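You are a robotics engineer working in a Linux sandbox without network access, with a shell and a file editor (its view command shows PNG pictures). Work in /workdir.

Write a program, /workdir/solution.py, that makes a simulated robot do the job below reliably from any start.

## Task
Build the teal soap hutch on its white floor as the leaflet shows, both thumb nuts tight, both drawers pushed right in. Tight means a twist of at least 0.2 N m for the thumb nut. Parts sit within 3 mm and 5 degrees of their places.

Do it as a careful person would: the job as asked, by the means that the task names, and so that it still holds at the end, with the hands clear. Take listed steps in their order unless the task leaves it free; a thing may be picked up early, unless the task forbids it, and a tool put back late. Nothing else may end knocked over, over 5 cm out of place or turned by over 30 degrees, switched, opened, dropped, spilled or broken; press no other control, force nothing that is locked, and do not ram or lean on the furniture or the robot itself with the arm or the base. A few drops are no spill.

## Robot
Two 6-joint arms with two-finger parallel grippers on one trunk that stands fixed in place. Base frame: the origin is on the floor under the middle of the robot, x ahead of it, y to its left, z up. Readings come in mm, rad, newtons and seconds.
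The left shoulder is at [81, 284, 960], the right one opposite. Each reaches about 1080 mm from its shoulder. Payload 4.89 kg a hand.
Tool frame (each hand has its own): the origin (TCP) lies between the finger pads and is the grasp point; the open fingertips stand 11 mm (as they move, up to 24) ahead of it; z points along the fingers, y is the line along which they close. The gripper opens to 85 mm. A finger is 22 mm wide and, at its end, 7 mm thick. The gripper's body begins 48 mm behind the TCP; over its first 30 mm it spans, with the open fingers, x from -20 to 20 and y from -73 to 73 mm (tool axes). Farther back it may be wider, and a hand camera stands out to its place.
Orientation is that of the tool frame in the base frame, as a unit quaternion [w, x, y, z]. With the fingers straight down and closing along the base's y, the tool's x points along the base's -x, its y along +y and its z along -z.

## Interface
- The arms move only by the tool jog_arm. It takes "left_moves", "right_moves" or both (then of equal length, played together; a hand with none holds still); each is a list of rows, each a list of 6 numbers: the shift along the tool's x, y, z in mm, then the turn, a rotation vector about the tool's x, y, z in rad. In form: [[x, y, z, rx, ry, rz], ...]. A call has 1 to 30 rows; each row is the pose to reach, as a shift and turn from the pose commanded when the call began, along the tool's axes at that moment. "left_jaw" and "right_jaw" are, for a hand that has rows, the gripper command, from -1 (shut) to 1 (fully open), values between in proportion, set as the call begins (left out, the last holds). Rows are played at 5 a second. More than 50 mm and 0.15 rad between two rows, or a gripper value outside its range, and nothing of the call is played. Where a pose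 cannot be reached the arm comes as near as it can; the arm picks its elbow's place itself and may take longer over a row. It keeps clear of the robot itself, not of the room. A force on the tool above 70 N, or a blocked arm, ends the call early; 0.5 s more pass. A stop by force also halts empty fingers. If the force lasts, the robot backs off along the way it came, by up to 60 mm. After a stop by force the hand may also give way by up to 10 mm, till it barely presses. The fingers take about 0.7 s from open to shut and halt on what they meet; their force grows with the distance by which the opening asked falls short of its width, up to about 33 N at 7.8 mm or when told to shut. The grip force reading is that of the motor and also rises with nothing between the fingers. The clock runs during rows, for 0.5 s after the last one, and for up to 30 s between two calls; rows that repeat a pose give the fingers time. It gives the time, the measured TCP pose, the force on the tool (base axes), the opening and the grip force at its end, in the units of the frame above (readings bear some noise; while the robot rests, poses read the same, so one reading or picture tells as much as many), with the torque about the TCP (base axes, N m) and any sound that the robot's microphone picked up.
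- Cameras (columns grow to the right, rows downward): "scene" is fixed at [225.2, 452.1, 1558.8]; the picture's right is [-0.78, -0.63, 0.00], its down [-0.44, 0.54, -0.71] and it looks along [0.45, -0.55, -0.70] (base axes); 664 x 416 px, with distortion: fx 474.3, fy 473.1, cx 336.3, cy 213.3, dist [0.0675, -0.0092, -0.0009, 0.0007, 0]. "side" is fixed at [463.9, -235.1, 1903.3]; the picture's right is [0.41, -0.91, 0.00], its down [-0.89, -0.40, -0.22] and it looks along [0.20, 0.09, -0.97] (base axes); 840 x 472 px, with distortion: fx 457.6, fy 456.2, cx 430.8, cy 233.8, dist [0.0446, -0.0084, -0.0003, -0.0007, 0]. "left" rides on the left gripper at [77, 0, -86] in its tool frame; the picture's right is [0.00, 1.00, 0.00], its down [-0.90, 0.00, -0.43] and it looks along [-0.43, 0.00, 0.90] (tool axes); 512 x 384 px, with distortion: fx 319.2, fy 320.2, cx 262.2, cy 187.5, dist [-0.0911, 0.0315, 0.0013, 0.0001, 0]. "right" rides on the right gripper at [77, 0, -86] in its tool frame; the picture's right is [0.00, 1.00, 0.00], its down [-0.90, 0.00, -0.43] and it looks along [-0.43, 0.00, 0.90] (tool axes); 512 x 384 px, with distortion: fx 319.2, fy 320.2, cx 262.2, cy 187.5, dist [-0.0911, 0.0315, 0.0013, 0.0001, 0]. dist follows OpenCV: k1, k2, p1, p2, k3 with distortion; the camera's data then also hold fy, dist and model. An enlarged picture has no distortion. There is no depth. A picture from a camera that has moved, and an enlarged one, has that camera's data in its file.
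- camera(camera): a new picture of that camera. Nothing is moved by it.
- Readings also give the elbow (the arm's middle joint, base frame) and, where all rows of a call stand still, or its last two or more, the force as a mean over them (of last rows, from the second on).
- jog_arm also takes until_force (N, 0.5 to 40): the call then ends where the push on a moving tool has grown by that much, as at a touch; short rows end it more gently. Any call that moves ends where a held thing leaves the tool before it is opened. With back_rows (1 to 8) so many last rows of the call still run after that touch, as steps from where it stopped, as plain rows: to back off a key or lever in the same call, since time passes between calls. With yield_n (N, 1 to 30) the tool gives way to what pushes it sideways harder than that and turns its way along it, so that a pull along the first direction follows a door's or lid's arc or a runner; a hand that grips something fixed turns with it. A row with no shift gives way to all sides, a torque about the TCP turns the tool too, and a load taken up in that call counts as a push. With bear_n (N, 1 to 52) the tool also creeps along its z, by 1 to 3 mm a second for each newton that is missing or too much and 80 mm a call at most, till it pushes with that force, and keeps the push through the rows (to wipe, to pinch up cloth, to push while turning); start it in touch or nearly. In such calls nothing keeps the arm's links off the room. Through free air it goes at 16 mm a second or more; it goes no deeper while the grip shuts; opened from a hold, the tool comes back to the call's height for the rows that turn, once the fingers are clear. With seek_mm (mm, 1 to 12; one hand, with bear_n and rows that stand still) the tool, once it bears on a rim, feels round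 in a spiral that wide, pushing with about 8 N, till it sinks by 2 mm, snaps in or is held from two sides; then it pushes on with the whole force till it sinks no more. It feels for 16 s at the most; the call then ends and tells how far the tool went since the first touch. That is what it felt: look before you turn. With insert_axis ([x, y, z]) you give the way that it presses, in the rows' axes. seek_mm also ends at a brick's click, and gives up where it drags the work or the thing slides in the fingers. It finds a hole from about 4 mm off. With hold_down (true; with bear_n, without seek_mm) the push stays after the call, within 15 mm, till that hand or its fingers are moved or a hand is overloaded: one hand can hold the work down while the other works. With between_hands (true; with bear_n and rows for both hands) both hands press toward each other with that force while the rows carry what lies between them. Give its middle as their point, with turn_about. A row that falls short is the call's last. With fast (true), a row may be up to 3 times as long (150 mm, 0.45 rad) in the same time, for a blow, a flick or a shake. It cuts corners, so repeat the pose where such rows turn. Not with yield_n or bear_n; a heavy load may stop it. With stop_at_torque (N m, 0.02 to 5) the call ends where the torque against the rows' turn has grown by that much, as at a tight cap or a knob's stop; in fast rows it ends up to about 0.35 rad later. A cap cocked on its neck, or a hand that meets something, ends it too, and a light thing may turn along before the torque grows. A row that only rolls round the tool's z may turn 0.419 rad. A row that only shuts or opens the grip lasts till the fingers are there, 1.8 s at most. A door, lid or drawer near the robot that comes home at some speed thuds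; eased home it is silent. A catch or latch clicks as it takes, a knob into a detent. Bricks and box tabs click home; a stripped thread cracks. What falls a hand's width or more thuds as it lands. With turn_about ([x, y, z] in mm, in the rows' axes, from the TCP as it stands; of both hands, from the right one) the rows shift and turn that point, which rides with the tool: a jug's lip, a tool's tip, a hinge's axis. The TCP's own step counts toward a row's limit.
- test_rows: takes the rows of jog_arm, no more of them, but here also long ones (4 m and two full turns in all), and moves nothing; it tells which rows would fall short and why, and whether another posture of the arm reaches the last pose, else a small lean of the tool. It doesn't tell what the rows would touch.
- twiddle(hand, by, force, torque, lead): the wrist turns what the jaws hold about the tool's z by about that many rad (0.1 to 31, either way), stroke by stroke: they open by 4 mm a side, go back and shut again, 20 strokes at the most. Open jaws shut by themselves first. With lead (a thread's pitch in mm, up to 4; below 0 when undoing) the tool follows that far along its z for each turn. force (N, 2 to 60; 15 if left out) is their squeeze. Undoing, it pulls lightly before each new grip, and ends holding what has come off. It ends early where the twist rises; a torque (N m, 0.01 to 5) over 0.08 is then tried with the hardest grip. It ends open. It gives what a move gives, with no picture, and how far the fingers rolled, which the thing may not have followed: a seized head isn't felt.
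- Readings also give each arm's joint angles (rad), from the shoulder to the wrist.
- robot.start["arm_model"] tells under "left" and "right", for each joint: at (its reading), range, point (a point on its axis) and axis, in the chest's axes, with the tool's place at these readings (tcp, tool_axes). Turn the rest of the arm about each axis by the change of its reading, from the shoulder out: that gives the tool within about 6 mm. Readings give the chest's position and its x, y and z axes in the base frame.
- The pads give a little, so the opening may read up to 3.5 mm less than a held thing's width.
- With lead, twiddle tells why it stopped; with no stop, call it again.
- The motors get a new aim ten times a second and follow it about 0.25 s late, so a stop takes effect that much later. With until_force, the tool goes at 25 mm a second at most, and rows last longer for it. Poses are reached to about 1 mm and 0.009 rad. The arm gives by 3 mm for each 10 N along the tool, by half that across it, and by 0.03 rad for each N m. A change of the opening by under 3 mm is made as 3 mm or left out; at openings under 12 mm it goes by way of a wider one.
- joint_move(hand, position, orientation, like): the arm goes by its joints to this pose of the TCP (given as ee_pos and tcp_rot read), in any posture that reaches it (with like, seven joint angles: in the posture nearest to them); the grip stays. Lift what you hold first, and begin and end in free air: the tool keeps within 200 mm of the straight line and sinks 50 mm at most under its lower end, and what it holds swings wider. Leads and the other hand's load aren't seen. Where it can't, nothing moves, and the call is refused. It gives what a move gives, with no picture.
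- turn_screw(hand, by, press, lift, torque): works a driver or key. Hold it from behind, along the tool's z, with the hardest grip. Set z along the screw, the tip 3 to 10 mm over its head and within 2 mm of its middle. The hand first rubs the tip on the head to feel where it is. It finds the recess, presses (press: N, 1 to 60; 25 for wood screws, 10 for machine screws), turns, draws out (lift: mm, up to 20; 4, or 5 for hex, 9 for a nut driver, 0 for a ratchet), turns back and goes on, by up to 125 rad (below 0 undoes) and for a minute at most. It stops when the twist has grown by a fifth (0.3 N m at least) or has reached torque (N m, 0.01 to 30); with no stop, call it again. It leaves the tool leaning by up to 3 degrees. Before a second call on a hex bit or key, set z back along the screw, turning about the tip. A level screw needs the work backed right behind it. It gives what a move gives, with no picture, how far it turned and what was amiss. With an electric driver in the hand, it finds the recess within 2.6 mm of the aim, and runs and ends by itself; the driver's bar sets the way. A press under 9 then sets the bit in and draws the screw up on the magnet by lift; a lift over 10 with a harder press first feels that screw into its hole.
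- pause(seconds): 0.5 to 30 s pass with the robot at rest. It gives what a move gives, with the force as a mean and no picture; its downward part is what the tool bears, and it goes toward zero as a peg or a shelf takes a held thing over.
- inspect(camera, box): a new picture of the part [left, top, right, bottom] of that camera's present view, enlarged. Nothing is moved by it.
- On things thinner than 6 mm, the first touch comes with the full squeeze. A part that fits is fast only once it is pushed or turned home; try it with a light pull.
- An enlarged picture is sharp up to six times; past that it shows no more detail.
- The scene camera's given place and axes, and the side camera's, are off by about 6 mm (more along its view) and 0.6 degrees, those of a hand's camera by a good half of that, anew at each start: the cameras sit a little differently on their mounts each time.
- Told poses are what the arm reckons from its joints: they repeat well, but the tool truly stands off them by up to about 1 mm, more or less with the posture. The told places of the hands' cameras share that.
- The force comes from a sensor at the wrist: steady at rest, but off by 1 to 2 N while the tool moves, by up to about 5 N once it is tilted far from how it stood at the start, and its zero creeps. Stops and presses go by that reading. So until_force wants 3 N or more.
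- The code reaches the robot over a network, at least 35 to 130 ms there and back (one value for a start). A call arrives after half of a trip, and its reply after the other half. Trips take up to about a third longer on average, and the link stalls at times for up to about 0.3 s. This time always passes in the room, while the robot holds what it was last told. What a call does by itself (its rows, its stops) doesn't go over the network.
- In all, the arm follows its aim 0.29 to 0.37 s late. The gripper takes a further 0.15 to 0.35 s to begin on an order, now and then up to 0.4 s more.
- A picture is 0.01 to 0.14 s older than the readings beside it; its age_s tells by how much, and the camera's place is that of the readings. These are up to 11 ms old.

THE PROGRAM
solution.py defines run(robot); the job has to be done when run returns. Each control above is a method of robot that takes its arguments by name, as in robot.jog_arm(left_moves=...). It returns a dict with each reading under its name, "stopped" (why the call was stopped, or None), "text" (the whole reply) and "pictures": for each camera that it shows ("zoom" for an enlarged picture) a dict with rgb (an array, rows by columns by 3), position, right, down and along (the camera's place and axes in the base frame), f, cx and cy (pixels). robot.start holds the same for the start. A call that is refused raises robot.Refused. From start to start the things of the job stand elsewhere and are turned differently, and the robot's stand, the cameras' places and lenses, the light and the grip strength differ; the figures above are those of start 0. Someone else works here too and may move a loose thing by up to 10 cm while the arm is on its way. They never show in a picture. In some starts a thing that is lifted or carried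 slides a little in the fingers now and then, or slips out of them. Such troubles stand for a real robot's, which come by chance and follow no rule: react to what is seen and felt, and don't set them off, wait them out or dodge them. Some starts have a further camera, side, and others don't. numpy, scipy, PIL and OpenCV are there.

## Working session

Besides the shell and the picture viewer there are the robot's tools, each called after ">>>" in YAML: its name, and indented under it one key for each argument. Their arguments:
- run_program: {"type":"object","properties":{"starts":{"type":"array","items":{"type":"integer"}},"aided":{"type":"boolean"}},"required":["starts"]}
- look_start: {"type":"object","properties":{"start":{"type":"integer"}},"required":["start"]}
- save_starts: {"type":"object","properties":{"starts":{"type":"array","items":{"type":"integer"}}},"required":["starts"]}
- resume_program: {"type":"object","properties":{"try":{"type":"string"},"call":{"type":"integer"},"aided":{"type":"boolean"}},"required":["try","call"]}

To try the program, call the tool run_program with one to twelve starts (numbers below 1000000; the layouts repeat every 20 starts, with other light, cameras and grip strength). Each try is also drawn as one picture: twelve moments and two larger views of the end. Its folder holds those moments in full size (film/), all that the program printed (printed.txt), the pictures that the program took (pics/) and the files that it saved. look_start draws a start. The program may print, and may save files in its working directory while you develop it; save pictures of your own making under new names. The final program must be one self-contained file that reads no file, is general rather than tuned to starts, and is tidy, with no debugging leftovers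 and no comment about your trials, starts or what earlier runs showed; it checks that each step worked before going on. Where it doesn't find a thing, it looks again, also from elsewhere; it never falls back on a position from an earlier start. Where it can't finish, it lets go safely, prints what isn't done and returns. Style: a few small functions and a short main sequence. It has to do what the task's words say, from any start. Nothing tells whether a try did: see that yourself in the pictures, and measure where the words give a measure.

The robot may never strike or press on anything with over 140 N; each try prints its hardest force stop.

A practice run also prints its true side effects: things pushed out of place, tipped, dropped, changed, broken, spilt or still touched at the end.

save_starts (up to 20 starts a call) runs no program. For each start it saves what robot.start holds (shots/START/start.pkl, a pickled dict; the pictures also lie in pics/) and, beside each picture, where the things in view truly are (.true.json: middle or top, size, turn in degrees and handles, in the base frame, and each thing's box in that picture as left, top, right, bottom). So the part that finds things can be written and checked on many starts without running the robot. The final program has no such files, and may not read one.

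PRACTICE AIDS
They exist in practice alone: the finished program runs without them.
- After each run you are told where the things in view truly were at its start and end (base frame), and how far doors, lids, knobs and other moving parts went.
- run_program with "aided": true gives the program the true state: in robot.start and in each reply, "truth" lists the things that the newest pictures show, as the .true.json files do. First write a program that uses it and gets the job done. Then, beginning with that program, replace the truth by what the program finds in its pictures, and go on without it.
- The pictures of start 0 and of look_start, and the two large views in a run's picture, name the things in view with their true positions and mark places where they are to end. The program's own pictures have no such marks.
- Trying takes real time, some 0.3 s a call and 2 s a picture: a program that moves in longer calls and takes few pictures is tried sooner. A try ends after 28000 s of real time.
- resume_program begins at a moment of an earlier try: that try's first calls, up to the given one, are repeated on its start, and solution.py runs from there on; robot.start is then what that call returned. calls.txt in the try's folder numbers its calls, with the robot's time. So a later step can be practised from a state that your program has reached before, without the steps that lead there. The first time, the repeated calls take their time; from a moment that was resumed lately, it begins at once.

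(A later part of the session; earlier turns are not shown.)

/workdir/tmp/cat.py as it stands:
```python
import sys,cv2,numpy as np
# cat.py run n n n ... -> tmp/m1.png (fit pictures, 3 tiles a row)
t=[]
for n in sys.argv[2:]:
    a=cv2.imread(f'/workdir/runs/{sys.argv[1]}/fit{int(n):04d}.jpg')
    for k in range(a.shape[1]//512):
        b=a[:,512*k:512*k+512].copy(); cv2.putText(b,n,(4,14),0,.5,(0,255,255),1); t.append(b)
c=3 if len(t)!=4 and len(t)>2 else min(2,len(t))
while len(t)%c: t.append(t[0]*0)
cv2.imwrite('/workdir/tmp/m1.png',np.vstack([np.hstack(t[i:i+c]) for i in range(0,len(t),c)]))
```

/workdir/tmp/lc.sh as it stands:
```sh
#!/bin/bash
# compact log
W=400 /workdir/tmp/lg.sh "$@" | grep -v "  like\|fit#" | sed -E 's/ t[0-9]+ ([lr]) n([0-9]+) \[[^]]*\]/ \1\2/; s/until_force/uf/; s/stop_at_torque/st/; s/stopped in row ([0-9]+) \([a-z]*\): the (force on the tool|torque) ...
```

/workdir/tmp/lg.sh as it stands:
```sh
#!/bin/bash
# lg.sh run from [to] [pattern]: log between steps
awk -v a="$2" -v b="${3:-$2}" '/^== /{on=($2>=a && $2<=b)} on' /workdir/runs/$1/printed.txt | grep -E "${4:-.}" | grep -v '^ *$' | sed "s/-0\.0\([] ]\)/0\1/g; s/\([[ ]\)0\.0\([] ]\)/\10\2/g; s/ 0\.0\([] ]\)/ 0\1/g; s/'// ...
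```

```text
truly, at the start (base frame, mm): hutch dowel middle [650.0, 329.0, 762.0], turned -90.0 degrees; hutch dowel middle [650.0, 293.0, 762.0], turned -90.0 degrees; hutch dowel middle [650.0, 257.0, 762.0], turned -90.0 degrees; hutch dowel middle [650.0, 221.0, 762.0], turned -90.0 degrees; left cheek middle [830.0, 266.0, 840.0], turned -90.0 degrees; right cheek middle [830.0, 204.0, 840.0], turned -90.0 degrees; back panel middle [835.0, 335.0, 826.0], turned 0.0 degrees; divided shelf middle [891.0, -376.0, 761.0], turned -91.0 degrees; token drawer middle [711.0, -325.0, 765.0], turned -90.0 degrees; token drawer middle [701.0, -510.0, 765.0], turned -175.0 degrees; gallery rod middle [845.0, 135.0, 769.0], turned 0.0 degrees; hutch roof middle [707.0, -94.0, 761.0], turned -90.0 degrees; thumb nut middle [631.0, 70.0, 748.0], turned -77.0 degrees; thumb nut middle [638.0, 121.0, 748.0], turned 119.0 degrees; hutch floor middle [850.0, -80.0, 755.0], turned -90.0 degrees
truly, at the end (base frame, mm): hutch dowel middle [796.0, 54.0, 763.0], turned -126.0 degrees; hutch dowel middle [891.0, 55.0, 763.0], turned 144.0 degrees; hutch dowel middle [796.0, -215.0, 763.0], turned -86.0 degrees; hutch dowel middle [891.0, -215.0, 763.0], turned -178.0 degrees; left cheek middle [851.0, 50.0, 853.0], turned -90.0 degrees; right cheek middle [851.0, -211.0, 853.0], turned -90.0 degrees; back panel middle [925.0, -81.0, 839.0], turned -90.0 degrees; divided shelf middle [844.0, -81.0, 839.0], turned -90.0 degrees; token drawer middle [711.0, -325.0, 765.0], turned -90.0 degrees; token drawer middle [701.0, -510.0, 765.0], turned -175.0 degrees; gallery rod middle [791.0, -80.0, 850.0], turned -90.0 degrees; hutch roof middle [697.0, -99.0, 761.0], turned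 -89.0 degrees; thumb nut middle [631.0, 70.0, 748.0], turned -77.0 degrees; thumb nut middle [638.0, 121.0, 748.0], turned 119.0 degrees
                                                                                                                                                                                                                                                                                                                                                                                                                                                                                                                                                                                                                                                                                                                                                                                                                                                                                                                                                                                                                                                                                                                                                                                                                                                                                                                                                                                                                                                                                                                                                                                                                                                                                                                                                                                                                                                                                                                                                                                                                                                                                                                                                                                                                                                                                                   
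0#49:0.5 1#73:0.3 2#97:0.3 3#122:0.5 4#146:1.4 5#171:1.0 6#195:0.6 7#246:0.6 8#273:0.6 FAILED #318   File "solution.py", line 1110, in detour
    raise Failure(f"no hand gets at the {part.name}")
<run_path>.Failure: no hand gets at the roof
 | jam back pa#219, search roof#301 real 1759s

start 87: the program ran to its end; ended at 212 s after 52 calls; force stops 0; side effects: none; picture: runs/026_start87/film.png
truly, at the start (base frame, mm): hutch dowel middle [650.0, 129.0, 762.0], turned -90.0 degrees; hutch dowel middle [650.0, 93.0, 762.0], turned -90.0 degrees; hutch dowel middle [650.0, 57.0, 762.0], turned -90.0 degrees; hutch dowel middle [650.0, 21.0, 762.0], turned -90.0 degrees; left cheek middle [830.0, 66.0, 840.0], turned -90.0 degrees; right cheek middle [830.0, 4.0, 840.0], turned -90.0 degrees; back panel middle [835.0, 135.0, 826.0], turned 0.0 degrees; divided shelf middle [911.0, -619.0, 761.0], turned -90.0 degrees; token drawer middle [711.0, -541.0, 765.0], turned -95.0 degrees; token drawer middle [724.0, -765.0, 765.0], turned 177.0 degrees; gallery rod middle [845.0, -65.0, 769.0], turned 0.0 degrees; hutch roof middle [679.0, -239.0, 761.0], turned 95.0 degrees; thumb nut middle [646.0, -47.0, 748.0], turned 47.0 degrees; thumb nut middle [710.0, 11.0, 748.0], turned 12.0 degrees; hutch floor middle [850.0, -280.0, 755.0], turned -90.0 degrees
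truly, at the end (base frame, mm): hutch dowel middle [650.0, 129.0, 762.0], turned -90.0 degrees; hutch dowel middle [650.0, 93.0, 762.0], turned -90.0 degrees; hutch dowel middle [650.0, 57.0, 762.0], turned -90.0 degrees; hutch dowel middle [711.0, -31.0, 744.0], turned -100.0 degrees; left cheek middle [830.0, 66.0, 840.0], turned -90.0 degrees; right cheek middle [830.0, 4.0, 840.0], turned -90.0 degrees; back panel middle [835.0, 135.0, 826.0], turned 0.0 degrees; divided shelf middle [911.0, -619.0, 761.0], turned -90.0 degrees; token drawer middle [711.0, -541.0, 765.0], turned -95.0 degrees; token drawer middle [724.0, -765.0, 765.0], turned 177.0 degrees; gallery rod middle [845.0, -65.0, 769.0], turned 0.0 degrees; hutch roof middle [679.0, -239.0, 761.0], turned 95.0 degrees; thumb nut middle [646.0, -47.0, 748.0], turned 47.0 degrees; thumb nut middle [710.0, 11.0, 748.0], turned 12.0 degrees
                                                                                                                                                                                                                                                                                                                                                                                                                                                                                                                                                                                                                                                                                                                                                                                                                                                                                                                                                                                                                                                                                                                                                                                                                                                                                                                                                                                                                                                                                                                                        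                                                                                                                                                                                                                                                                                                                                                                                                                                                                                                                                                                                                                                                                                                                                                                                                                                                           
FAILED #51   File "solution.py", line 1110, in detour
    raise Failure(f"no hand gets at the {part.name}")
<run_path>.Failure: no hand gets at the dowel
 | LOST#33, search dowel#34 real 632s

start 92: the program ran to its end; ended at 675 s after 261 calls; force stops 0; side effects: none; picture: runs/026_start92/film.png
truly, at the start (base frame, mm): hutch dowel middle [700.0, 229.0, 762.0], turned -90.0 degrees; hutch dowel middle [700.0, 193.0, 762.0], turned -90.0 degrees; hutch dowel middle [700.0, 157.0, 762.0], turned -90.0 degrees; hutch dowel middle [700.0, 121.0, 762.0], turned -90.0 degrees; left cheek middle [880.0, 166.0, 840.0], turned -90.0 degrees; right cheek middle [880.0, 104.0, 840.0], turned -90.0 degrees; back panel middle [885.0, 235.0, 826.0], turned 0.0 degrees; divided shelf middle [949.0, -495.0, 761.0], turned -89.0 degrees; token drawer middle [751.0, -415.0, 765.0], turned -95.0 degrees; token drawer middle [749.0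, -607.0, 765.0], turned -83.0 degrees; gallery rod middle [895.0, 35.0, 769.0], turned 0.0 degrees; hutch roof middle [759.0, -180.0, 761.0], turned -89.0 degrees; thumb nut middle [679.0, -73.0, 748.0], turned -81.0 degrees; thumb nut middle [756.0, 114.0, 748.0], turned 13.0 degrees; hutch floor middle [900.0, -180.0, 755.0], turned -90.0 degrees
truly, at the end (base frame, mm): hutch dowel middle [841.0, -55.0, 780.0], turned -175.0 degrees; hutch dowel middle [937.0, -53.0, 781.0], turned -175.0 degrees; hutch dowel middle [853.0, -305.0, 787.0], turned -171.0 degrees; hutch dowel middle [945.0, -320.0, 772.0], turned 175.0 degrees; left cheek middle [898.0, -146.0, 786.0], turned -80.0 degrees; right cheek middle [900.0, -412.0, 790.0], turned -163.0 degrees; back panel middle [909.0, -200.0, 783.0], turned 96.0 degrees; divided shelf middle [949.0, -495.0, 761.0], turned -89.0 degrees; token drawer middle [751.0, -415.0, 765.0], turned -95.0 degrees; token drawer middle [749.0, -607.0, 765.0], turned -83.0 degrees; gallery rod middle [895.0, 35.0, 769.0], turned 0.0 degrees; hutch roof middle [739.0, -180.0, 761.0], turned -90.0 degrees; thumb nut middle [679.0, -73.0, 748.0], turned -81.0 degrees; thumb nut middle [756.0, 114.0, 748.0], turned 13.0 degrees
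                                                                                                                                                                                                                                                                                                                                                                                                                                                                                                                                                                                                                                                                                                                                                                                                                                                                                                                                                                                                                                                                                                                                                                                                                                                                                                                                                                                                                                                                                                                                                                                                                                                                                                                                                                                                                                                                                                                                                                                                                                                                                                                                                                                                                                                                                                                                 
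0#49:0.2 1#73:0.4 2#97:0.3 3#121:0.2 4#145:1.1 5#169:0.9 FAILED #259   File "solution.py", line 1304, in search
    raise Failure(f"the {part.name} was not found again")
<run_path>.Failure: the back panel was not found again
 | search back pa#226 real 1598s

start 94: the program ran to its end; ended at 1676 s after 758 calls; force stops 0; side effects: none; picture: runs/026_start94/film.png
truly, at the start (base frame, mm): hutch dowel middle [650.0, 129.0, 762.0], turned -90.0 degrees; hutch dowel middle [650.0, 93.0, 762.0], turned -90.0 degrees; hutch dowel middle [650.0, 57.0, 762.0], turned -90.0 degrees; hutch dowel middle [650.0, 21.0, 762.0], turned -90.0 degrees; left cheek middle [830.0, 66.0, 840.0], turned -90.0 degrees; right cheek middle [830.0, 4.0, 840.0], turned -90.0 degrees; back panel middle [835.0, 135.0, 826.0], turned 0.0 degrees; divided shelf middle [911.0, -592.0, 761.0], turned -92.0 degrees; token drawer middle [723.0, -526.0, 765.0], turned -86.0 degrees; token drawer middle [715.0, -721.0, 765.0], turned 178.0 degrees; gallery rod middle [845.0, -65.0, 769.0], turned 0.0 degrees; hutch roof middle [702.0, -262.0, 761.0], turned -91.0 degrees; thumb nut middle [631.0, -71.0, 748.0], turned 160.0 degrees; thumb nut middle [716.0, 65.0, 748.0], turned -179.0 degrees; hutch floor middle [850.0, -280.0, 755.0], turned -90.0 degrees
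truly, at the end (base frame, mm): hutch dowel middle [795.0, -144.0, 763.0], turned -49.0 degrees; hutch dowel middle [890.0, -145.0, 762.0], turned -168.0 degrees; hutch dowel middle [796.0, -414.0, 764.0], turned -93.0 degrees; hutch dowel middle [891.0, -414.0, 764.0], turned -95.0 degrees; left cheek middle [850.0, -149.0, 853.0], turned -91.0 degrees; right cheek middle [851.0, -410.0, 853.0], turned -90.0 degrees; back panel middle [925.0, -280.0, 839.0], turned 90.0 degrees; divided shelf middle [843.0, -279.0, 839.0], turned -90.0 degrees; token drawer middle [836.0, -213.0, 783.0], turned -90.0 degrees; token drawer middle [837.0, -345.0, 783.0], turned -90.0 degrees; gallery rod middle [790.0, -280.0, 850.0], turned 90.0 degrees; hutch roof middle [897.0, -280.0, 944.0], turned -90.0 degrees; thumb nut middle [886.0, -414.0, 946.0], turned 35.0 degrees; thumb nut middle [885.0, -145.0, 946.0], turned -137.0 degrees
                                                                                                                                                                                                                                                                                                                                                                                                                                                                                                                                                                                                                                                                                                                                                                                                                                                                                                                                                                                                                                                                                                                                                                                                                                                                                                                                                                                                                                                                                                                   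                                                                                                                                                                                                                                                                                                                                                                                                                                                                                                                                                                                                                                                                                                                                                                                                                                                                                             
0#49:0.2 1#73:0.4 2#97:0.3 3#121:0.3 4#145:0.8 5#169:0.8 6#193:0.5 7#244:0.7 8#271:1.1 9#294:1.0 10#319:0.0 11#424:0.0 12#700:0.0 13#728:0.0 end #756 | jam back pa#221 real 4079s

start 96: the program ran to its end; ended at 2153 s after 993 calls; force stops 0; side effects: none; picture: runs/026_start96/film.png
truly, at the start (base frame, mm): hutch dowel middle [700.0, 329.0, 762.0], turned -90.0 degrees; hutch dowel middle [700.0, 293.0, 762.0], turned -90.0 degrees; hutch dowel middle [700.0, 257.0, 762.0], turned -90.0 degrees; hutch dowel middle [700.0, 221.0, 762.0], turned -90.0 degrees; left cheek middle [880.0, 266.0, 840.0], turned -90.0 degrees; right cheek middle [880.0, 204.0, 840.0], turned -90.0 degrees; back panel middle [885.0, 335.0, 826.0], turned 0.0 degrees; divided shelf middle [1002.0, -438.0, 761.0], turned -89.0 degrees; token drawer middle [803.0, -336.0, 765.0], turned -79.0 degrees; token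 drawer middle [778.0, -539.0, 765.0], turned 127.0 degrees; gallery rod middle [895.0, 135.0, 769.0], turned 0.0 degrees; hutch roof middle [731.0, -72.0, 761.0], turned -93.0 degrees; thumb nut middle [672.0, 120.0, 748.0], turned -77.0 degrees; thumb nut middle [753.0, 241.0, 748.0], turned -121.0 degrees
truly, at the end (base frame, mm): hutch dowel middle [857.0, 50.0, 762.0], turned -116.0 degrees; hutch dowel middle [940.0, 54.0, 762.0], turned 156.0 degrees; hutch dowel middle [977.0, -14.0, 762.0], turned -158.0 degrees; hutch dowel middle [990.0, -2.0, 757.0], turned -114.0 degrees; left cheek middle [839.0, 200.0, 841.0], turned -90.0 degrees; right cheek middle [844.0, -61.0, 855.0], turned -90.0 degrees; back panel middle [916.0, 69.0, 840.0], turned -89.0 degrees; divided shelf middle [833.0, 69.0, 833.0], turned -90.0 degrees; token drawer middle [803.0, -336.0, 765.0], turned -79.0 degrees; token drawer middle [778.0, -539.0, 765.0], turned 127.0 degrees; gallery rod middle [782.0, 69.0, 841.0], turned -89.0 degrees; hutch roof middle [884.0, 75.0, 941.0], turned -89.0 degrees; thumb nut middle [874.0, -60.0, 950.0], turned -100.0 degrees; thumb nut middle [869.0, 209.0, 935.0], turned -101.0 degrees
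                                                                                                                                                                                                                                                                                                                                                                                                                                                                                                                                                                                                                                                                                                                                                                                                                                                                                                                                                                                                                                                                                                                                                                                                                                                                                                                                                                                                                                                                                                                                                                                                                                                                                                                                                                                                                                                                                                                                                                                                                                                                                                        
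0#26:0.2 1#49:0.3 2#74:0.5 3#98:0.4 4#122:1.2 5#146:0.6 6#170:0.5 7#205:0.6 8#233:1.1 9#256:1.6 10#281:0.0 FAILED #991   File "solution.py", line 1304, in search
    raise Failure(f"the {part.name} was not found again")
<run_path>.Failure: the thumb nut was not found again
 | LOST#797, search thumb n#798, jam thumb n#839, jam thumb n#861, jam thumb n#883, jam thumb n#906, LOST#907, search thumb n#908, LOST#932, search thumb n#933, LOST#957, search thumb n#958 real 5645s

start 97: the program ran to its end; ended at 944 s after 402 calls; force stops 0; side effects: none; picture: runs/026_start97/film.png
truly, at the start (base frame, mm): hutch dowel middle [700.0, 329.0, 762.0], turned -90.0 degrees; hutch dowel middle [700.0, 293.0, 762.0], turned -90.0 degrees; hutch dowel middle [700.0, 257.0, 762.0], turned -90.0 degrees; hutch dowel middle [700.0, 221.0, 762.0], turned -90.0 degrees; left cheek middle [880.0, 266.0, 840.0], turned -90.0 degrees; right cheek middle [880.0, 204.0, 840.0], turned -90.0 degrees; back panel middle [885.0, 335.0, 826.0], turned 0.0 degrees; divided shelf middle [969.0, -429.0, 761.0], turned -90.0 degrees; token drawer middle [767.0, -309.0, 765.0], turned -90.0 degrees; token drawer middle [763.0, -544.0, 765.0], turned -45.0 degrees; gallery rod middle [895.0, 135.0, 769.0], turned 0.0 degrees; hutch roof middle [706.0, -70.0, 761.0], turned -91.0 degrees; thumb nut middle [706.0, 144.0, 748.0], turned -61.0 degrees; thumb nut middle [740.0, 270.0, 748.0], turned -136.0 degrees
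truly, at the end (base frame, mm): hutch dowel middle [848.0, 56.0, 773.0], turned -130.0 degrees; hutch dowel middle [942.0, 57.0, 768.0], turned 158.0 degrees; hutch dowel middle [848.0, -211.0, 775.0], turned -77.0 degrees; hutch dowel middle [942.0, -215.0, 768.0], turned -170.0 degrees; left cheek middle [908.0, 62.0, 859.0], turned -89.0 degrees; right cheek middle [910.0, -207.0, 860.0], turned -92.0 degrees; back panel middle [982.0, -77.0, 839.0], turned -90.0 degrees; divided shelf middle [900.0, -73.0, 846.0], turned -90.0 degrees; token drawer middle [767.0, -309.0, 765.0], turned -90.0 degrees; token drawer middle [763.0, -544.0, 765.0], turned -45.0 degrees; gallery rod middle [849.0, -72.0, 860.0], turned -90.0 degrees; hutch roof middle [946.0, -77.0, 915.0], turned -88.0 degrees; thumb nut middle [706.0, 144.0, 748.0], turned -61.0 degrees; thumb nut middle [740.0, 270.0, 748.0], turned -136.0 degrees
                                                                                                                                                                                                                                                                                                                                                                                                                                                                                                                                                                                                                                                                                                                                                                                                                                                                                                                                                                                                                                                                                                                                                                                                                                                                                                                                                                                                                                                                                                                           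                                                                                                                                                                                                                                                                                                                                                                                                                                                                                                                                                                                                                                                                                                                                  
0#26:0.2 1#49:0.2 2#73:0.4 3#98:0.3 4#122:1.2 5#146:0.4 6#170:0.7 7#205:1.3 8#233:1.5 FAILED #401   File "solution.py", line 1110, in detour
    raise Failure(f"no hand gets at the {part.name}")
<run_path>.Failure: no hand gets at the roof
 | jam roof#279, jam roof#293, jam roof#307, jam roof#321, search roof#342 real 2272s

start 98: the program ran to its end; ended at 1659 s after 638 calls; force stops 0; side effects: none; picture: runs/026_start98/film.png
truly, at the start (base frame, mm): hutch dowel middle [700.0, 279.0, 762.0], turned -90.0 degrees; hutch dowel middle [700.0, 243.0, 762.0], turned -90.0 degrees; hutch dowel middle [700.0, 207.0, 762.0], turned -90.0 degrees; hutch dowel middle [700.0, 171.0, 762.0], turned -90.0 degrees; left cheek middle [880.0, 216.0, 840.0], turned -90.0 degrees; right cheek middle [880.0, 154.0, 840.0], turned -90.0 degrees; back panel middle [885.0, 285.0, 826.0], turned 0.0 degrees; divided shelf middle [975.0, -457.0, 761.0], turned 88.0 degrees; token drawer middle [758.0, -385.0, 765.0], turned -85.0 degrees; token drawer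 middle [771.0, -574.0, 765.0], turned 20.0 degrees; gallery rod middle [895.0, 85.0, 769.0], turned 0.0 degrees; hutch roof middle [728.0, -143.0, 761.0], turned -102.0 degrees; thumb nut middle [738.0, 50.0, 748.0], turned 155.0 degrees; thumb nut middle [751.0, 131.0, 748.0], turned 67.0 degrees; hutch floor middle [900.0, -130.0, 755.0], turned -90.0 degrees
truly, at the end (base frame, mm): hutch dowel middle [845.0, 5.0, 763.0], turned -109.0 degrees; hutch dowel middle [939.0, 4.0, 762.0], turned -144.0 degrees; hutch dowel middle [845.0, -266.0, 763.0], turned -72.0 degrees; hutch dowel middle [939.0, -266.0, 763.0], turned 30.0 degrees; left cheek middle [900.0, 0.0, 853.0], turned -91.0 degrees; right cheek middle [900.0, -262.0, 853.0], turned -90.0 degrees; back panel middle [974.0, -131.0, 839.0], turned -90.0 degrees; divided shelf middle [891.0, -132.0, 839.0], turned -90.0 degrees; token drawer middle [885.0, -65.0, 783.0], turned -90.0 degrees; token drawer middle [885.0, -196.0, 783.0], turned -90.0 degrees; gallery rod middle [839.0, -132.0, 850.0], turned 90.0 degrees; hutch roof middle [947.0, -130.0, 944.0], turned -90.0 degrees; thumb nut middle [935.0, -266.0, 946.0], turned -162.0 degrees; thumb nut middle [935.0, 4.0, 946.0], turned 34.0 degrees
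                                                                                                                                                                                                                                                                                                                                                                                                                                                                                                                                                                                                                                                                                                                                                                                                                                                                                                                                                                                                                                                                                                                                                                                                                                                                                                                                                                                                                                                                                                                                                                                                                                                                                                                                                                                                                                                                                                                                                                                                                                                                                                                                                                                                                                                                                                                                                                                                                                
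0#26:0.4 1#49:0.3 2#73:0.2 3#97:0.4 4#121:1.0 5#146:0.6 6#170:0.6 7#205:0.8 8#233:1.7 9#263:1.5 10#287:0.0 11#391:0.0 12#579:0.0 13#608:0.0 end #636 |  real 3867s
```

```bash
cd /workdir; cp -r src tmp/src_v5; W=170 tmp/lc.sh 026_start92 6 7 | head -42 | cut -c1-170
```

```text
== 6 back panel from call 193
plan back panel: right cost 21.8 pt [0 60 126] tilt 50 lean 18 stand_up 7.9s
#194 l30 {jaw: 1.0} -> [430.6 471.5 1208.7] F[-1.3 0.2 -0.8] T[0.00 -0.17 0.01] o85.0
#195 l3 {jaw: 1.0} -> [430.8 471.1 1159.3] F[-1.4 -0.2 -0.6] T[0.02 -0.18 0.03] o85.0
#196 r29 {jaw: -0.53} -> [759.9 234.4 939.9] F[-0.6 0 -3.5] T[0.02 -0.45 0.09] o20.0
#198 r1  -> [775.4 233.5 926.2] F[-1.1 0.1 -3.9] T[-0.01 -0.53 0.06] o20.0
#199 r10 {uf: 8} -> [811.5 233.4 894.5] F[-0.8 -0.5 -3.5] T[0.05 -0.47 0.13] o20.0
#200 r3 {jaw: -1.0} -> [811.5 233.5 894.6] F[-0.5 -0.1 -3.1] T[0.10 -0.43 0.15] o6.0
#201 r5  -> [811.7 233.1 939.7] F[-0.6 -0.3 -5.5] T[0.04 -0.39 0.10] o6.0
#202 r30  -> [838.9 -21.0 1213.5] F[0.1 0.7 -3.7] T[-0.07 -0.02 0.00] o6.0
#203 r30  -> [889.3 -249.2 1166.7] F[-0.1 0.5 -3.1] T[-0.03 0.00 0.01] o6.0
#204 r3  -> [912.9 -254.6 1101.1] F[-0.4 0.4 -3.6] T[0.04 -0.04 -0.03] o6.0
#205 l24 {jaw: 1.0} -> [720.8 -47.4 1102.7] F[-3.5 3.2 -1.1] T[-0.39 -0.35 -0.09] o85.0
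meas#207 back panel held err [0.3 -0.9 0.2] rel [-0.2 0.3 0.1] tilt 18 yaw 90.0 [-14.1 -0.4 200.7 27.9 -0.3 -177.6]
#208 r4  -> [928.8 -253.9 1074.0] F[-0.4 0.2 -3.5] T[0.06 -0.05 -0.02] o6.0
#211 l10 {jaw: 1.0} -> [892.1 78.8 1088.7] F[-0.6 2.5 -0.9] T[-0.36 -0.04 -0.07] o85.0
meas#212 back panel held err [0.1 -1.3 1.2] rel [-0.5 -0.1 1.1] tilt 18 yaw 90.0 [1.8 0.5 173.8 28.1 -0.1 -177.5]
#213 r1 {uf: 7} -> [928.5 -254.0 1073.4] F[-0.3 0.4 -3.8] T[0.08 -0.04 -0.02] o6.0
#214 r9 {uf: 7} -> [928.2 -254.4 1064.7] F[-1.3 1.2 0.2] T[-0.12 -0.05 -0.01] o6.0
#215 r3 {uf: 7} -> [925.1 -254.2 1062.1] F[0.2 0.9 -1.3] T[0.26 -0.26 0.13] o6.0
meas#217 back panel held err [1.0 -1.4 0.1] rel [0.5 0.3 1.0] tilt 19 yaw 90.0 [0.8 -0.4 162.1 29.3 0.3 -177.6]
feet [-3.4 -4.3]
#218 r3 {jaw: -0.62} -> [925.3 -254.1 1061.9] F[-0.7 0.7 -2.3] T[0.13 -0.09 -0.04] o16.0
#219 r5 {jaw: -0.11} -> [941.6 -252.6 1067.7] F[-1.1 0.5 -1.8] T[0.08 -0.11 -0.09] o38.0
#220 r27 {uf: 5} -> [973.0 -253.1 1074.4] F[-0.8 0.2 -3.0] T[0.26 -0.19 -0.06] o38.0
#221 l9 {jaw: 1.0} -> [774.8 -67.4 1056.8] F[-2.5 2.1 -0.9] T[-0.29 -0.30 -0.03] o85.0
meas#223 back panel free err [63.6 22.4 230.3] rel [63.6 -75.4 165.7] tilt 88 yaw 96.0 [-0.7 4.1 173.9 0 0 0.9]
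#224 r26 {uf: 5} -> [925.8 -253.8 1061.2] F[0.1 0.7 -2.1] T[0.12 -0.04 0.01] o38.0
#225 r3 {jaw: -1.0} -> [925.8 -253.8 1061.3] F[0.1 0.6 -1.9] T[0.10 -0.03 0.01] o0.0
Trying again: the back panel is stuck in its grooves.
#226 r8 {uf: 5} -> [917.1 -284.7 1086.0] F[-0.4 0.5 -2.6] T[0.18 -0.08 -0.05] o0.0
#227 l15 {jaw: 1.0} -> [612.3 330.1 1159.7] F[-1.3 -0.7 -0.5] T[0.11 -0.16 0.02] o85.0
#228 r17 {jaw: 1.0} -> [613.4 -260.6 1160.1] F[0.1 0.2 -1.0] T[-0.02 -0.02 0.01] o84.8
#231 r10 {jaw: 1.0} -> [612.6 -559.5 1159.5] F[0.2 0.2 -1.0] T[-0.02 0.01 0.01] o84.8
#232 l11 {jaw: 1.0} -> [612.8 29.8 1160.1] F[-1.2 0.4 -0.3] T[-0.05 -0.14 -0.01] o85.0
cands 0.25@[968 -179 927]2/0 0.13@[979 -179 767]-4/14 0.12@[813 -377 885]122/77 0.03@[812 -342 873]108/79
#235 l13 {jaw: 1.0} -> [720.3 430.2 1159.7] F[0 -0.7 -0.4] T[0.12 0.00 -0.02] o85.0
#236 r16 {jaw: 1.0} -> [720.4 -130.0 1159.6] F[0.2 0 -0.3] T[0.01 0.02 0.00] o84.8
#239 r10 {jaw: 1.0} -> [720.1 -429.5 1159.7] F[0.2 0.5 0.1] T[-0.06 0.02 0.00] o84.8
#240 l9 {jaw: 1.0} -> [720.6 169.6 1159.2] F[0 0.3 0.2] T[-0.03 0.02 -0.01] o85.0
#243 l16 {jaw: 1.0} -> [430.5 470.0 1159.8] F[-0.9 -0.2 -0.4] T[0.04 -0.11 0.01] o85.0
#244 r12 {jaw: 1.0} -> [901.2 -176.6 963.0] F[-0.2 -0.1 -1.3] T[0.02 -0.09 0.05] o84.8
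```

```bash
cd /workdir; for s in 80 81 82 83 85 86 87 92 94 96 97 98; do echo "$s $(grep 'plan back panel' runs/026_start$s/printed.txt | cut -c19-90 | tr '\n' ';') $(grep '  feet' runs/026_start$s/printed.txt | cut -c7-| tr -d '\n')"; done
```

```text
80 right cost 13.6 pt [0 40 136] tilt 60 lean 9 lower_in 15.7s;  [-4.1 -4.6]
81 right cost 12.9 pt [0 40 136] tilt 60 lean 9 lower_in 11.2s;right cost 13.4 pt [0 40 136] tilt 60 lean 9 lower_in 8.7s;  [-0.3 -3.7] [-1.3 -2.2] [-0.7 -2.2] [-1.3 -4.2] [-1.6 -2.3] [-1.5 -4.4] [-3.5 -1.9]
82 left cost 16.3 pt [0 -20 126] tilt 40 lean 18 stand_up 13.7s;  [-3.1 -2.2]
83 left cost 16.3 pt [0 20 126] tilt 40 lean 18 stand_up 18.0s;left cost 16.3 pt [0 -20 126] tilt 40 lean 18 stand_up 8.9s;  [-1. -1.] [-1.2 -1. ] [-1.3 -2.9] [-0.7 -0.6] [-0.7 -0.4] [-1.4 -3.2] [-0.7 -1.2] [-4.3 -4.1]
85 right cost 11.5 pt [0 -20 126] tilt 50 lean 9 lower_in 30.2s;  [ 0.1 -4.8] [-3.1 -5.1]
86 left cost 16.5 pt [0 -20 126] tilt 40 lean 18 stand_up 20.3s;  [ 0.4 -0.5] [-2.7 -3. ]
87  
92 right cost 21.8 pt [0 60 126] tilt 50 lean 18 stand_up 7.9s;  [-3.4 -4.3]
94 right cost 12.7 pt [0 -20 126] tilt 50 lean 9 lower_in 29.3s;  [-1.1 -4. ] [-3.5 -3.6]
96 left cost 20.4 pt [0 -20 126] tilt 40 lean 27 stand_up 7.6s;  [-2.7 -1.9]
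97 left cost 20.3 pt [0 -20 126] tilt 40 lean 27 stand_up 8.8s;  [-2.7 -2.9]
98 left cost 24.1 pt [0 -40 126] tilt 40 lean 27 stand_up 16.5s;  [-2.  -2.2]
```

```bash
cd /workdir; for d in runs/02[345]_*; do echo -n "${d#runs/} $(grep '  feet' $d/printed.txt | cut -c7-| tr -d '\n'); "; done; echo; W=170 tmp/lc.sh 026_start81 6 7 | sed -n '9,42p'
```

```text
023_start43  [-2.7 -1.3]; 023_start44  [-3.6 -3.8]; 023_start45 ; 023_start47  [-5.2 -4.7]; 023_start48  [-3.7 -3.8]; 023_start52  [-4.8 -4.3]; 023_start56  [-3.4 -3.7]; 023_start58  [-2.6 -2.6]; 024_start52 ; 025_start60 ; 025_start62  [-3.5 -3.9]; 025_start63 ; 025_start65  [-3.2 -3.4]; 025_start66  [-0.5 -1.3] [-2.7 -3.2] [-10.3  -2.9]; 025_start67  [-0.5 -0.4] [-3.7 -3.2]; 025_start69  [-3.7 -3.4]; 025_start72  [-3.3 -4. ]; 025_start74  [-3.2 -3.6]; 025_start76 ; 025_start77  [-3.  -2.7]; 025_start78  [-2.9 -3.7]; 
#179 r30  -> [789.4 -122.6 1314.9] F[1.9 0 0.5] T[-0.29 0.21 0.18] o5.9
#180 r12  -> [883.8 -185.1 1113.3] F[1.3 -0.6 1.9] T[-0.48 0.15 0.15] o5.9
#181 l23 {jaw: 1.0} -> [710.9 -14.5 1155.9] F[2.0 -0.6 -0.8] T[0.04 0.19 -0.01] o85.0
meas#183 back panel held err [-2.0 0.9 -0.4] rel [0.6 0.1 -0.2] tilt 10 yaw 89.0 [-11.5 -1.6 191.6 -14.1 4.2 179.1]
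#184 r4  -> [898.1 -191.8 1092.5] F[1.8 -0.3 1.8] T[-0.50 0.15 0.21] o5.9
#187 l9 {jaw: 1.0} -> [857.9 91.5 1142.2] F[1.0 -1.3 0] T[0.17 0.05 -0.06] o85.0
meas#188 back panel held err [-2.3 1.2 0] rel [0.4 0.4 0.1] tilt 9 yaw 90.0 [2.4 -0.5 172.9 -14.2 0.1 179.2]
#189 r1 {uf: 7} -> [898.2 -191.6 1092.4] F[1.6 -0.9 1.7] T[-0.46 0.14 0.17] o5.9
#190 r9 {uf: 7} -> [898.5 -191.6 1083.3] F[1.0 -1.1 4.6] T[-0.25 0.12 0.17] o5.9
#191 r3 {uf: 7} -> [895.8 -192.1 1082.1] F[2.4 -0.8 5.0] T[-0.19 -0.04 0.20] o5.9
meas#193 back panel held err [-1.9 0.5 -0.6] rel [0.8 0.2 0.5] tilt 10 yaw 89.0 [2.0 0.8 163.5 -15.6 -1.1 178.9]
feet [-0.3 -3.7]
#194 r1  -> [898.4 -191.6 1083.1] F[0.3 -1.5 3.5] T[-0.17 0.22 0.17] o5.9
#195 r2  -> [898.5 -191.7 1092.6] F[1.5 -1.1 1.7] T[-0.45 0.15 0.16] o5.9
#196 r1  -> [898.6 -191.7 1092.5] F[1.5 -1.0 1.5] T[-0.44 0.13 0.17] o5.9
#197 r4  -> [883.1 -191.9 1120.3] F[1.5 -0.4 1.5] T[-0.46 0.15 0.17] o5.9
meas#199 back panel held err [-1.9 0.2 -1.3] rel [0.8 -0.6 -1.2] tilt 9 yaw 89.0 [-12.1 -0.4 200.6 -14.4 -0.1 179.0]
#200 r4  -> [897.9 -191.5 1093.3] F[1.4 -0.8 2.2] T[-0.53 0.16 0.15] o5.9
#203 l9 {jaw: 1.0} -> [718.6 -14.3 1143.0] F[1.9 -0.5 -0.7] T[0.03 0.18 -0.02] o85.0
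meas#204 back panel held err [-2.2 1.3 -0.7] rel [0.4 0.5 -0.6] tilt 9 yaw 90.0 [2.5 -0.4 173.2 -14.3 0.1 179.1]
#205 r2 {uf: 7} -> [899.3 -192.4 1092.7] F[1.5 -1.0 2.1] T[-0.52 0.14 0.18] o5.9
#206 r9 {uf: 7} -> [899.2 -192.5 1084.1] F[1.5 -1.2 6.2] T[-0.53 0.13 0.20] o5.9
#207 r3 {uf: 7} -> [896.7 -192.9 1083.5] F[2.0 -0.5 7.6] T[-0.38 -0.15 0.16] o5.9
meas#209 back panel held err [-1.0 0.8 -1.3] rel [1.7 -0.1 -0.2] tilt 11 yaw 90.0 [4.2 -0.6 163.8 -15.9 -0.3 179.2]
feet [-1.3 -2.2]
#210 r1  -> [899.2 -192.4 1084.1] F[0.7 -1.5 5.1] T[-0.26 0.17 0.19] o5.9
#211 r2  -> [899.0 -192.6 1092.8] F[1.7 -0.9 1.5] T[-0.45 0.16 0.18] o5.9
#212 r1  -> [898.3 -192.0 1093.4] F[1.7 -1.2 1.6] T[-0.43 0.17 0.19] o5.9
#213 r4  -> [882.9 -192.4 1121.2] F[1.6 -1.1 1.4] T[-0.41 0.16 0.19] o5.9
meas#215 back panel held err [-0.7 0.8 -0.7] rel [1.9 0 -0.6] tilt 9 yaw 90.0 [-12.0 -0.9 201.2 -14.3 0.1 179.4]
#216 r4  -> [897.1 -191.9 1093.0] F[1.1 -0.8 2.2] T[-0.54 0.13 0.13] o5.9
#219 l9 {jaw: 1.0} -> [857.9 91.2 1143.4] F[1.2 -0.9 0.1] T[0.13 0.07 -0.07] o85.0
meas#220 back panel held err [-1.8 0.5 -0.4] rel [0.9 -0.3 -0.3] tilt 9 yaw 90.0 [1.1 -0.2 173.5 14.5 -0.1 -179.3]
#221 r2 {uf: 7} -> [898.7 -191.8 1092.9] F[1.1 -0.9 2.1] T[-0.55 0.12 0.12] o5.9
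```

```bash
cd /workdir; W=170 tmp/lc.sh 026_start83 6 7 | sed -n '9,50p' | grep -v "jaw\|l1 \|l2 \|l4 "
```

```text
#179 l24  -> [862.5 -53.1 1104.5] F[-0.8 0.9 -1.0] T[-0.04 -0.05 0.04] o6.0
meas#182 back panel held err [-2.5 -0.4 0.2] rel [-1.4 -0.7 0.2] tilt 18 yaw -90.0 [-14.8 1.7 203.0 -0.1 -18.2 0.2]
#183 l5  -> [880.2 -55.1 1076.2] F[-0.7 0.5 -0.7] T[0.03 -0.01 0.04] o6.0
meas#187 back panel held err [-1.4 -0.4 0.2] rel [-0.3 -0.7 0.3] tilt 18 yaw -90.0 [3.1 0 174.0 0 -18.1 0.2]
#189 l9 {uf: 7} -> [879.5 -54.7 1067.5] F[-1.5 0.6 2.2] T[0.04 -0.11 0.08] o6.0
#190 l3 {uf: 7} -> [876.8 -54.7 1066.3] F[-0.2 0.5 3.6] T[0.02 -0.32 -0.01] o6.0
meas#192 back panel held err [-1.3 -0.6 -0.3] rel [-0.2 -0.9 -0.3] tilt 19 yaw -90.0 [2.7 -0.3 165.0 0 -19.1 0.1]
feet [-1. -1.]
meas#198 back panel held err [-1.3 -0.6 -0.3] rel [-0.2 -0.9 -0.2] tilt 18 yaw -90.0 [-11.5 -0.2 201.6 0.1 -18.3 0.2]
meas#203 back panel held err [-1.5 0.1 0.3] rel [-0.4 -0.2 0.3] tilt 18 yaw -90.0 [2.1 0.6 174.1 0.1 -18.2 0.2]
#205 l9 {uf: 7} -> [879.0 -54.9 1067.1] F[-1.3 0.5 0.5] T[0.00 -0.07 0.06] o6.0
#206 l3 {uf: 7} -> [876.1 -54.5 1066.0] F[-0.3 0.2 3.6] T[0.03 -0.26 -0.02] o6.0
meas#208 back panel held err [-1.0 0 -0.4] rel [0.1 -0.4 0.2] tilt 19 yaw -90.0 [1.9 0.3 164.9 0.1 -19.1 0.1]
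feet [-1.2 -1. ]
meas#214 back panel held err [-1.5 -0.6 0.3] rel [-0.4 -0.9 0.3] tilt 18 yaw -90.0 [-12.9 0.9 202.1 0.2 -18.2 0.1]
#215 l5  -> [879.2 -54.9 1075.5] F[-0.8 0.6 -0.8] T[0.01 -0.04 0.04] o6.0
meas#219 back panel held err [-0.9 -0.3 -0.3] rel [0.2 -0.7 -0.3] tilt 18 yaw -90.0 [2.6 0.2 173.5 0.2 -18.1 0.1]
#221 l9 {uf: 7} -> [878.9 -54.0 1067.7] F[-1.8 0.6 2.0] T[0.09 -0.07 0.08] o6.0
#222 l3 {uf: 7} -> [876.6 -53.6 1067.0] F[-0.5 0.2 3.6] T[0.05 -0.34 -0.02] o6.0
meas#224 back panel held err [-1.1 -1.6 -1.3] rel [0 -1.9 -0.3] tilt 19 yaw -90.0 [2.7 -0.9 163.9 -0.4 -19.0 -0.1]
feet [-1.3 -2.9]
meas#230 back panel held err [-1.5 0.2 -0.3] rel [-0.4 -0.1 -0.2] tilt 18 yaw -90.0 [-11.9 0.8 201.6 0.2 -18.2 0.2]
```

```bash
cd /workdir; W=160 tmp/lc.sh 026_start97 9 10 | head -48 | grep -v "jaw: 1.0"; python tmp/cat.py 026_start97 $(ls runs/026_start97 | grep -o "fit02[789][0-9]" | cut -c5- | head -3)
```

```text
== 9 roof from call 256
plan roof: right cost 19.2 pt [0 -90 4] tilt 30 lean 4 set_down 4.2s
#261 r1  -> [704.4 -182.2 802.2] F[0.6 1.2 -0.1] T[-0.13 0.05 0.02] o85.0
#262 r10 {uf: 8} -> [704.7 -158.1 760.2] F[0.9 1.2 -0.4] T[-0.10 0.09 0.04] o85.0
#263 r3 {jaw: -1.0} -> [704.5 -158.2 760.3] F[1.1 1.3 0.4] T[-0.16 0.21 0.04] o75.2
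#264 r3  -> [704.4 -158.4 789.8] F[0.9 1.6 -2.8] T[-0.32 0.12 0.02] o75.2
#265 r18  -> [929.4 -168.9 1004.6] F[-1.3 1.0 -2.1] T[-0.16 0.58 0.55] o74.9
meas#268 roof held err [-3.9 7.8 44.4] rel [-2.9 6.8 44.4] tilt 38 yaw -91.0 [-19.2 -4.5 50.9 -2.3 -3.2 0.6]
#269 r4  -> [943.3 -167.3 984.5] F[-6.9 -2.9 2.3] T[-0.13 0.98 0.88] o75.9
meas#273 roof held err [-2.0 4.8 43.3] rel [3.9 4.8 47.3] tilt 35 yaw -89.0 [-6.6 -2.6 33.8 0.2 -2.7 1.2]
#274 r2 {uf: 7} -> [943.9 -165.9 984.0] F[-6.5 -2.2 0.8] T[-0.17 0.96 0.90] o75.9
#275 r9 {uf: 7} -> [945.5 -166.1 972.8] F[-5.3 -1.5 0.7] T[0.00 0.84 0.89] o76.3
#276 r9 {uf: 7} -> [944.8 -167.5 961.3] F[-2.5 2.0 -2.6] T[-0.09 0.37 0.32] o75.9 STOP9
#277 r2  -> [945.2 -163.6 970.4] F[-4.8 2.3 -3.1] T[-0.22 0.77 0.97] o75.9
#278 r2  -> [944.6 -163.3 981.5] F[-4.4 2.9 -4.3] T[-0.16 0.76 0.89] o76.3
#279 r1  -> [944.5 -164.5 981.8] F[-4.4 3.6 -3.9] T[-0.24 0.74 0.87] o76.3
#280 r4  -> [932.9 -164.7 1011.6] F[-0.3 2.2 -3.5] T[-0.49 0.38 0.30] o75.9
meas#282 roof held err [-5.4 5.6 42.2] rel [-3.5 4.6 42.6] tilt 36 yaw -91.0 [-17.5 -0.1 59.7 -0.7 -4.0 0]
#283 r5  -> [947.1 -164.9 985.6] F[-5.4 0.4 -0.7] T[-0.18 0.87 1.10] o75.9
meas#287 roof held err [-2.5 3.7 39.7] rel [5.4 3.2 44.7] tilt 33 yaw -88.0 [-4.9 0.3 34.2 0.3 -3.1 1.4]
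#288 r2 {uf: 7} -> [947.2 -164.5 984.8] F[-4.4 1.7 -2.5] T[-0.22 0.73 0.91] o75.9
#289 r10 {uf: 7} -> [947.0 -165.5 973.9] F[-4.9 0.5 -0.9] T[-0.17 0.70 0.97] o76.3
#290 r10 {uf: 7} -> [946.8 -166.9 964.3] F[-1.9 2.5 -1.6] T[-0.25 0.30 0.36] o75.9 STOP9
#291 r2  -> [946.6 -164.2 971.4] F[-4.1 2.5 -3.6] T[-0.14 0.76 1.00] o75.9
#292 r2  -> [946.4 -164.4 982.8] F[-3.6 3.5 -3.2] T[-0.23 0.81 0.98] o76.3
#293 r1  -> [946.5 -164.6 982.9] F[-3.6 3.1 -2.8] T[-0.23 0.81 0.99] o76.3
#294 r4  -> [934.6 -164.8 1011.2] F[-1.4 2.1 -3.7] T[-0.49 0.53 0.47] o75.9
meas#296 roof held err [-5.5 5.4 41.8] rel [-3.6 4.5 42.3] tilt 36 yaw -90.0 [-16.7 -0.2 59.3 -0.5 -3.7 0.2]
#297 r4  -> [946.6 -166.0 984.5] F[-6.2 -0.1 -0.2] T[-0.20 0.80 1.08] o75.9
meas#301 roof held err [-2.4 2.2 40.3] rel [5.5 1.7 45.3] tilt 33 yaw -88.0 [-4.9 -1.1 34.8 0.2 -3.0 1.7]
#302 r3 {uf: 7} -> [945.5 -164.4 983.8] F[-5.2 0.6 -0.9] T[-0.26 0.77 1.01] o75.9
#303 r9 {uf: 7} -> [945.7 -164.4 971.8] F[-5.1 0.8 -0.3] T[-0.27 0.77 1.06] o76.3
#304 r10 {uf: 7} -> [945.4 -166.1 964.2] F[-2.5 2.2 -1.9] T[-0.18 0.40 0.40] o76.3 STOP8
#305 r2  -> [945.0 -162.9 969.4] F[-5.0 2.4 -2.9] T[-0.17 0.85 1.13] o76.3
#306 r2  -> [945.1 -162.6 981.0] F[-4.5 2.5 -3.5] T[-0.24 0.86 0.98] o76.3
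#307 r1  -> [946.9 -163.8 982.8] F[-4.7 4.1 -4.1] T[-0.31 0.80 0.92] o76.3
#308 r4  -> [935.0 -164.5 1011.1] F[-0.7 1.9 -3.1] T[-0.45 0.48 0.39] o76.3
meas#310 roof held err [-5.2 4.8 42.1] rel [-3.2 4.3 42.1] tilt 35 yaw -90.0 [-16.4 0.1 59.6 -0.7 -3.6 0.4]
#311 r5  -> [946.3 -165.8 984.3] F[-5.3 0 0.1] T[-0.19 0.88 1.12] o76.3
meas#315 roof held err [-3.0 1.3 39.3] rel [4.5 0.8 44.3] tilt 33 yaw -88.0 [-5.4 -2.1 33.8 0.1 -3.0 1.5]
```

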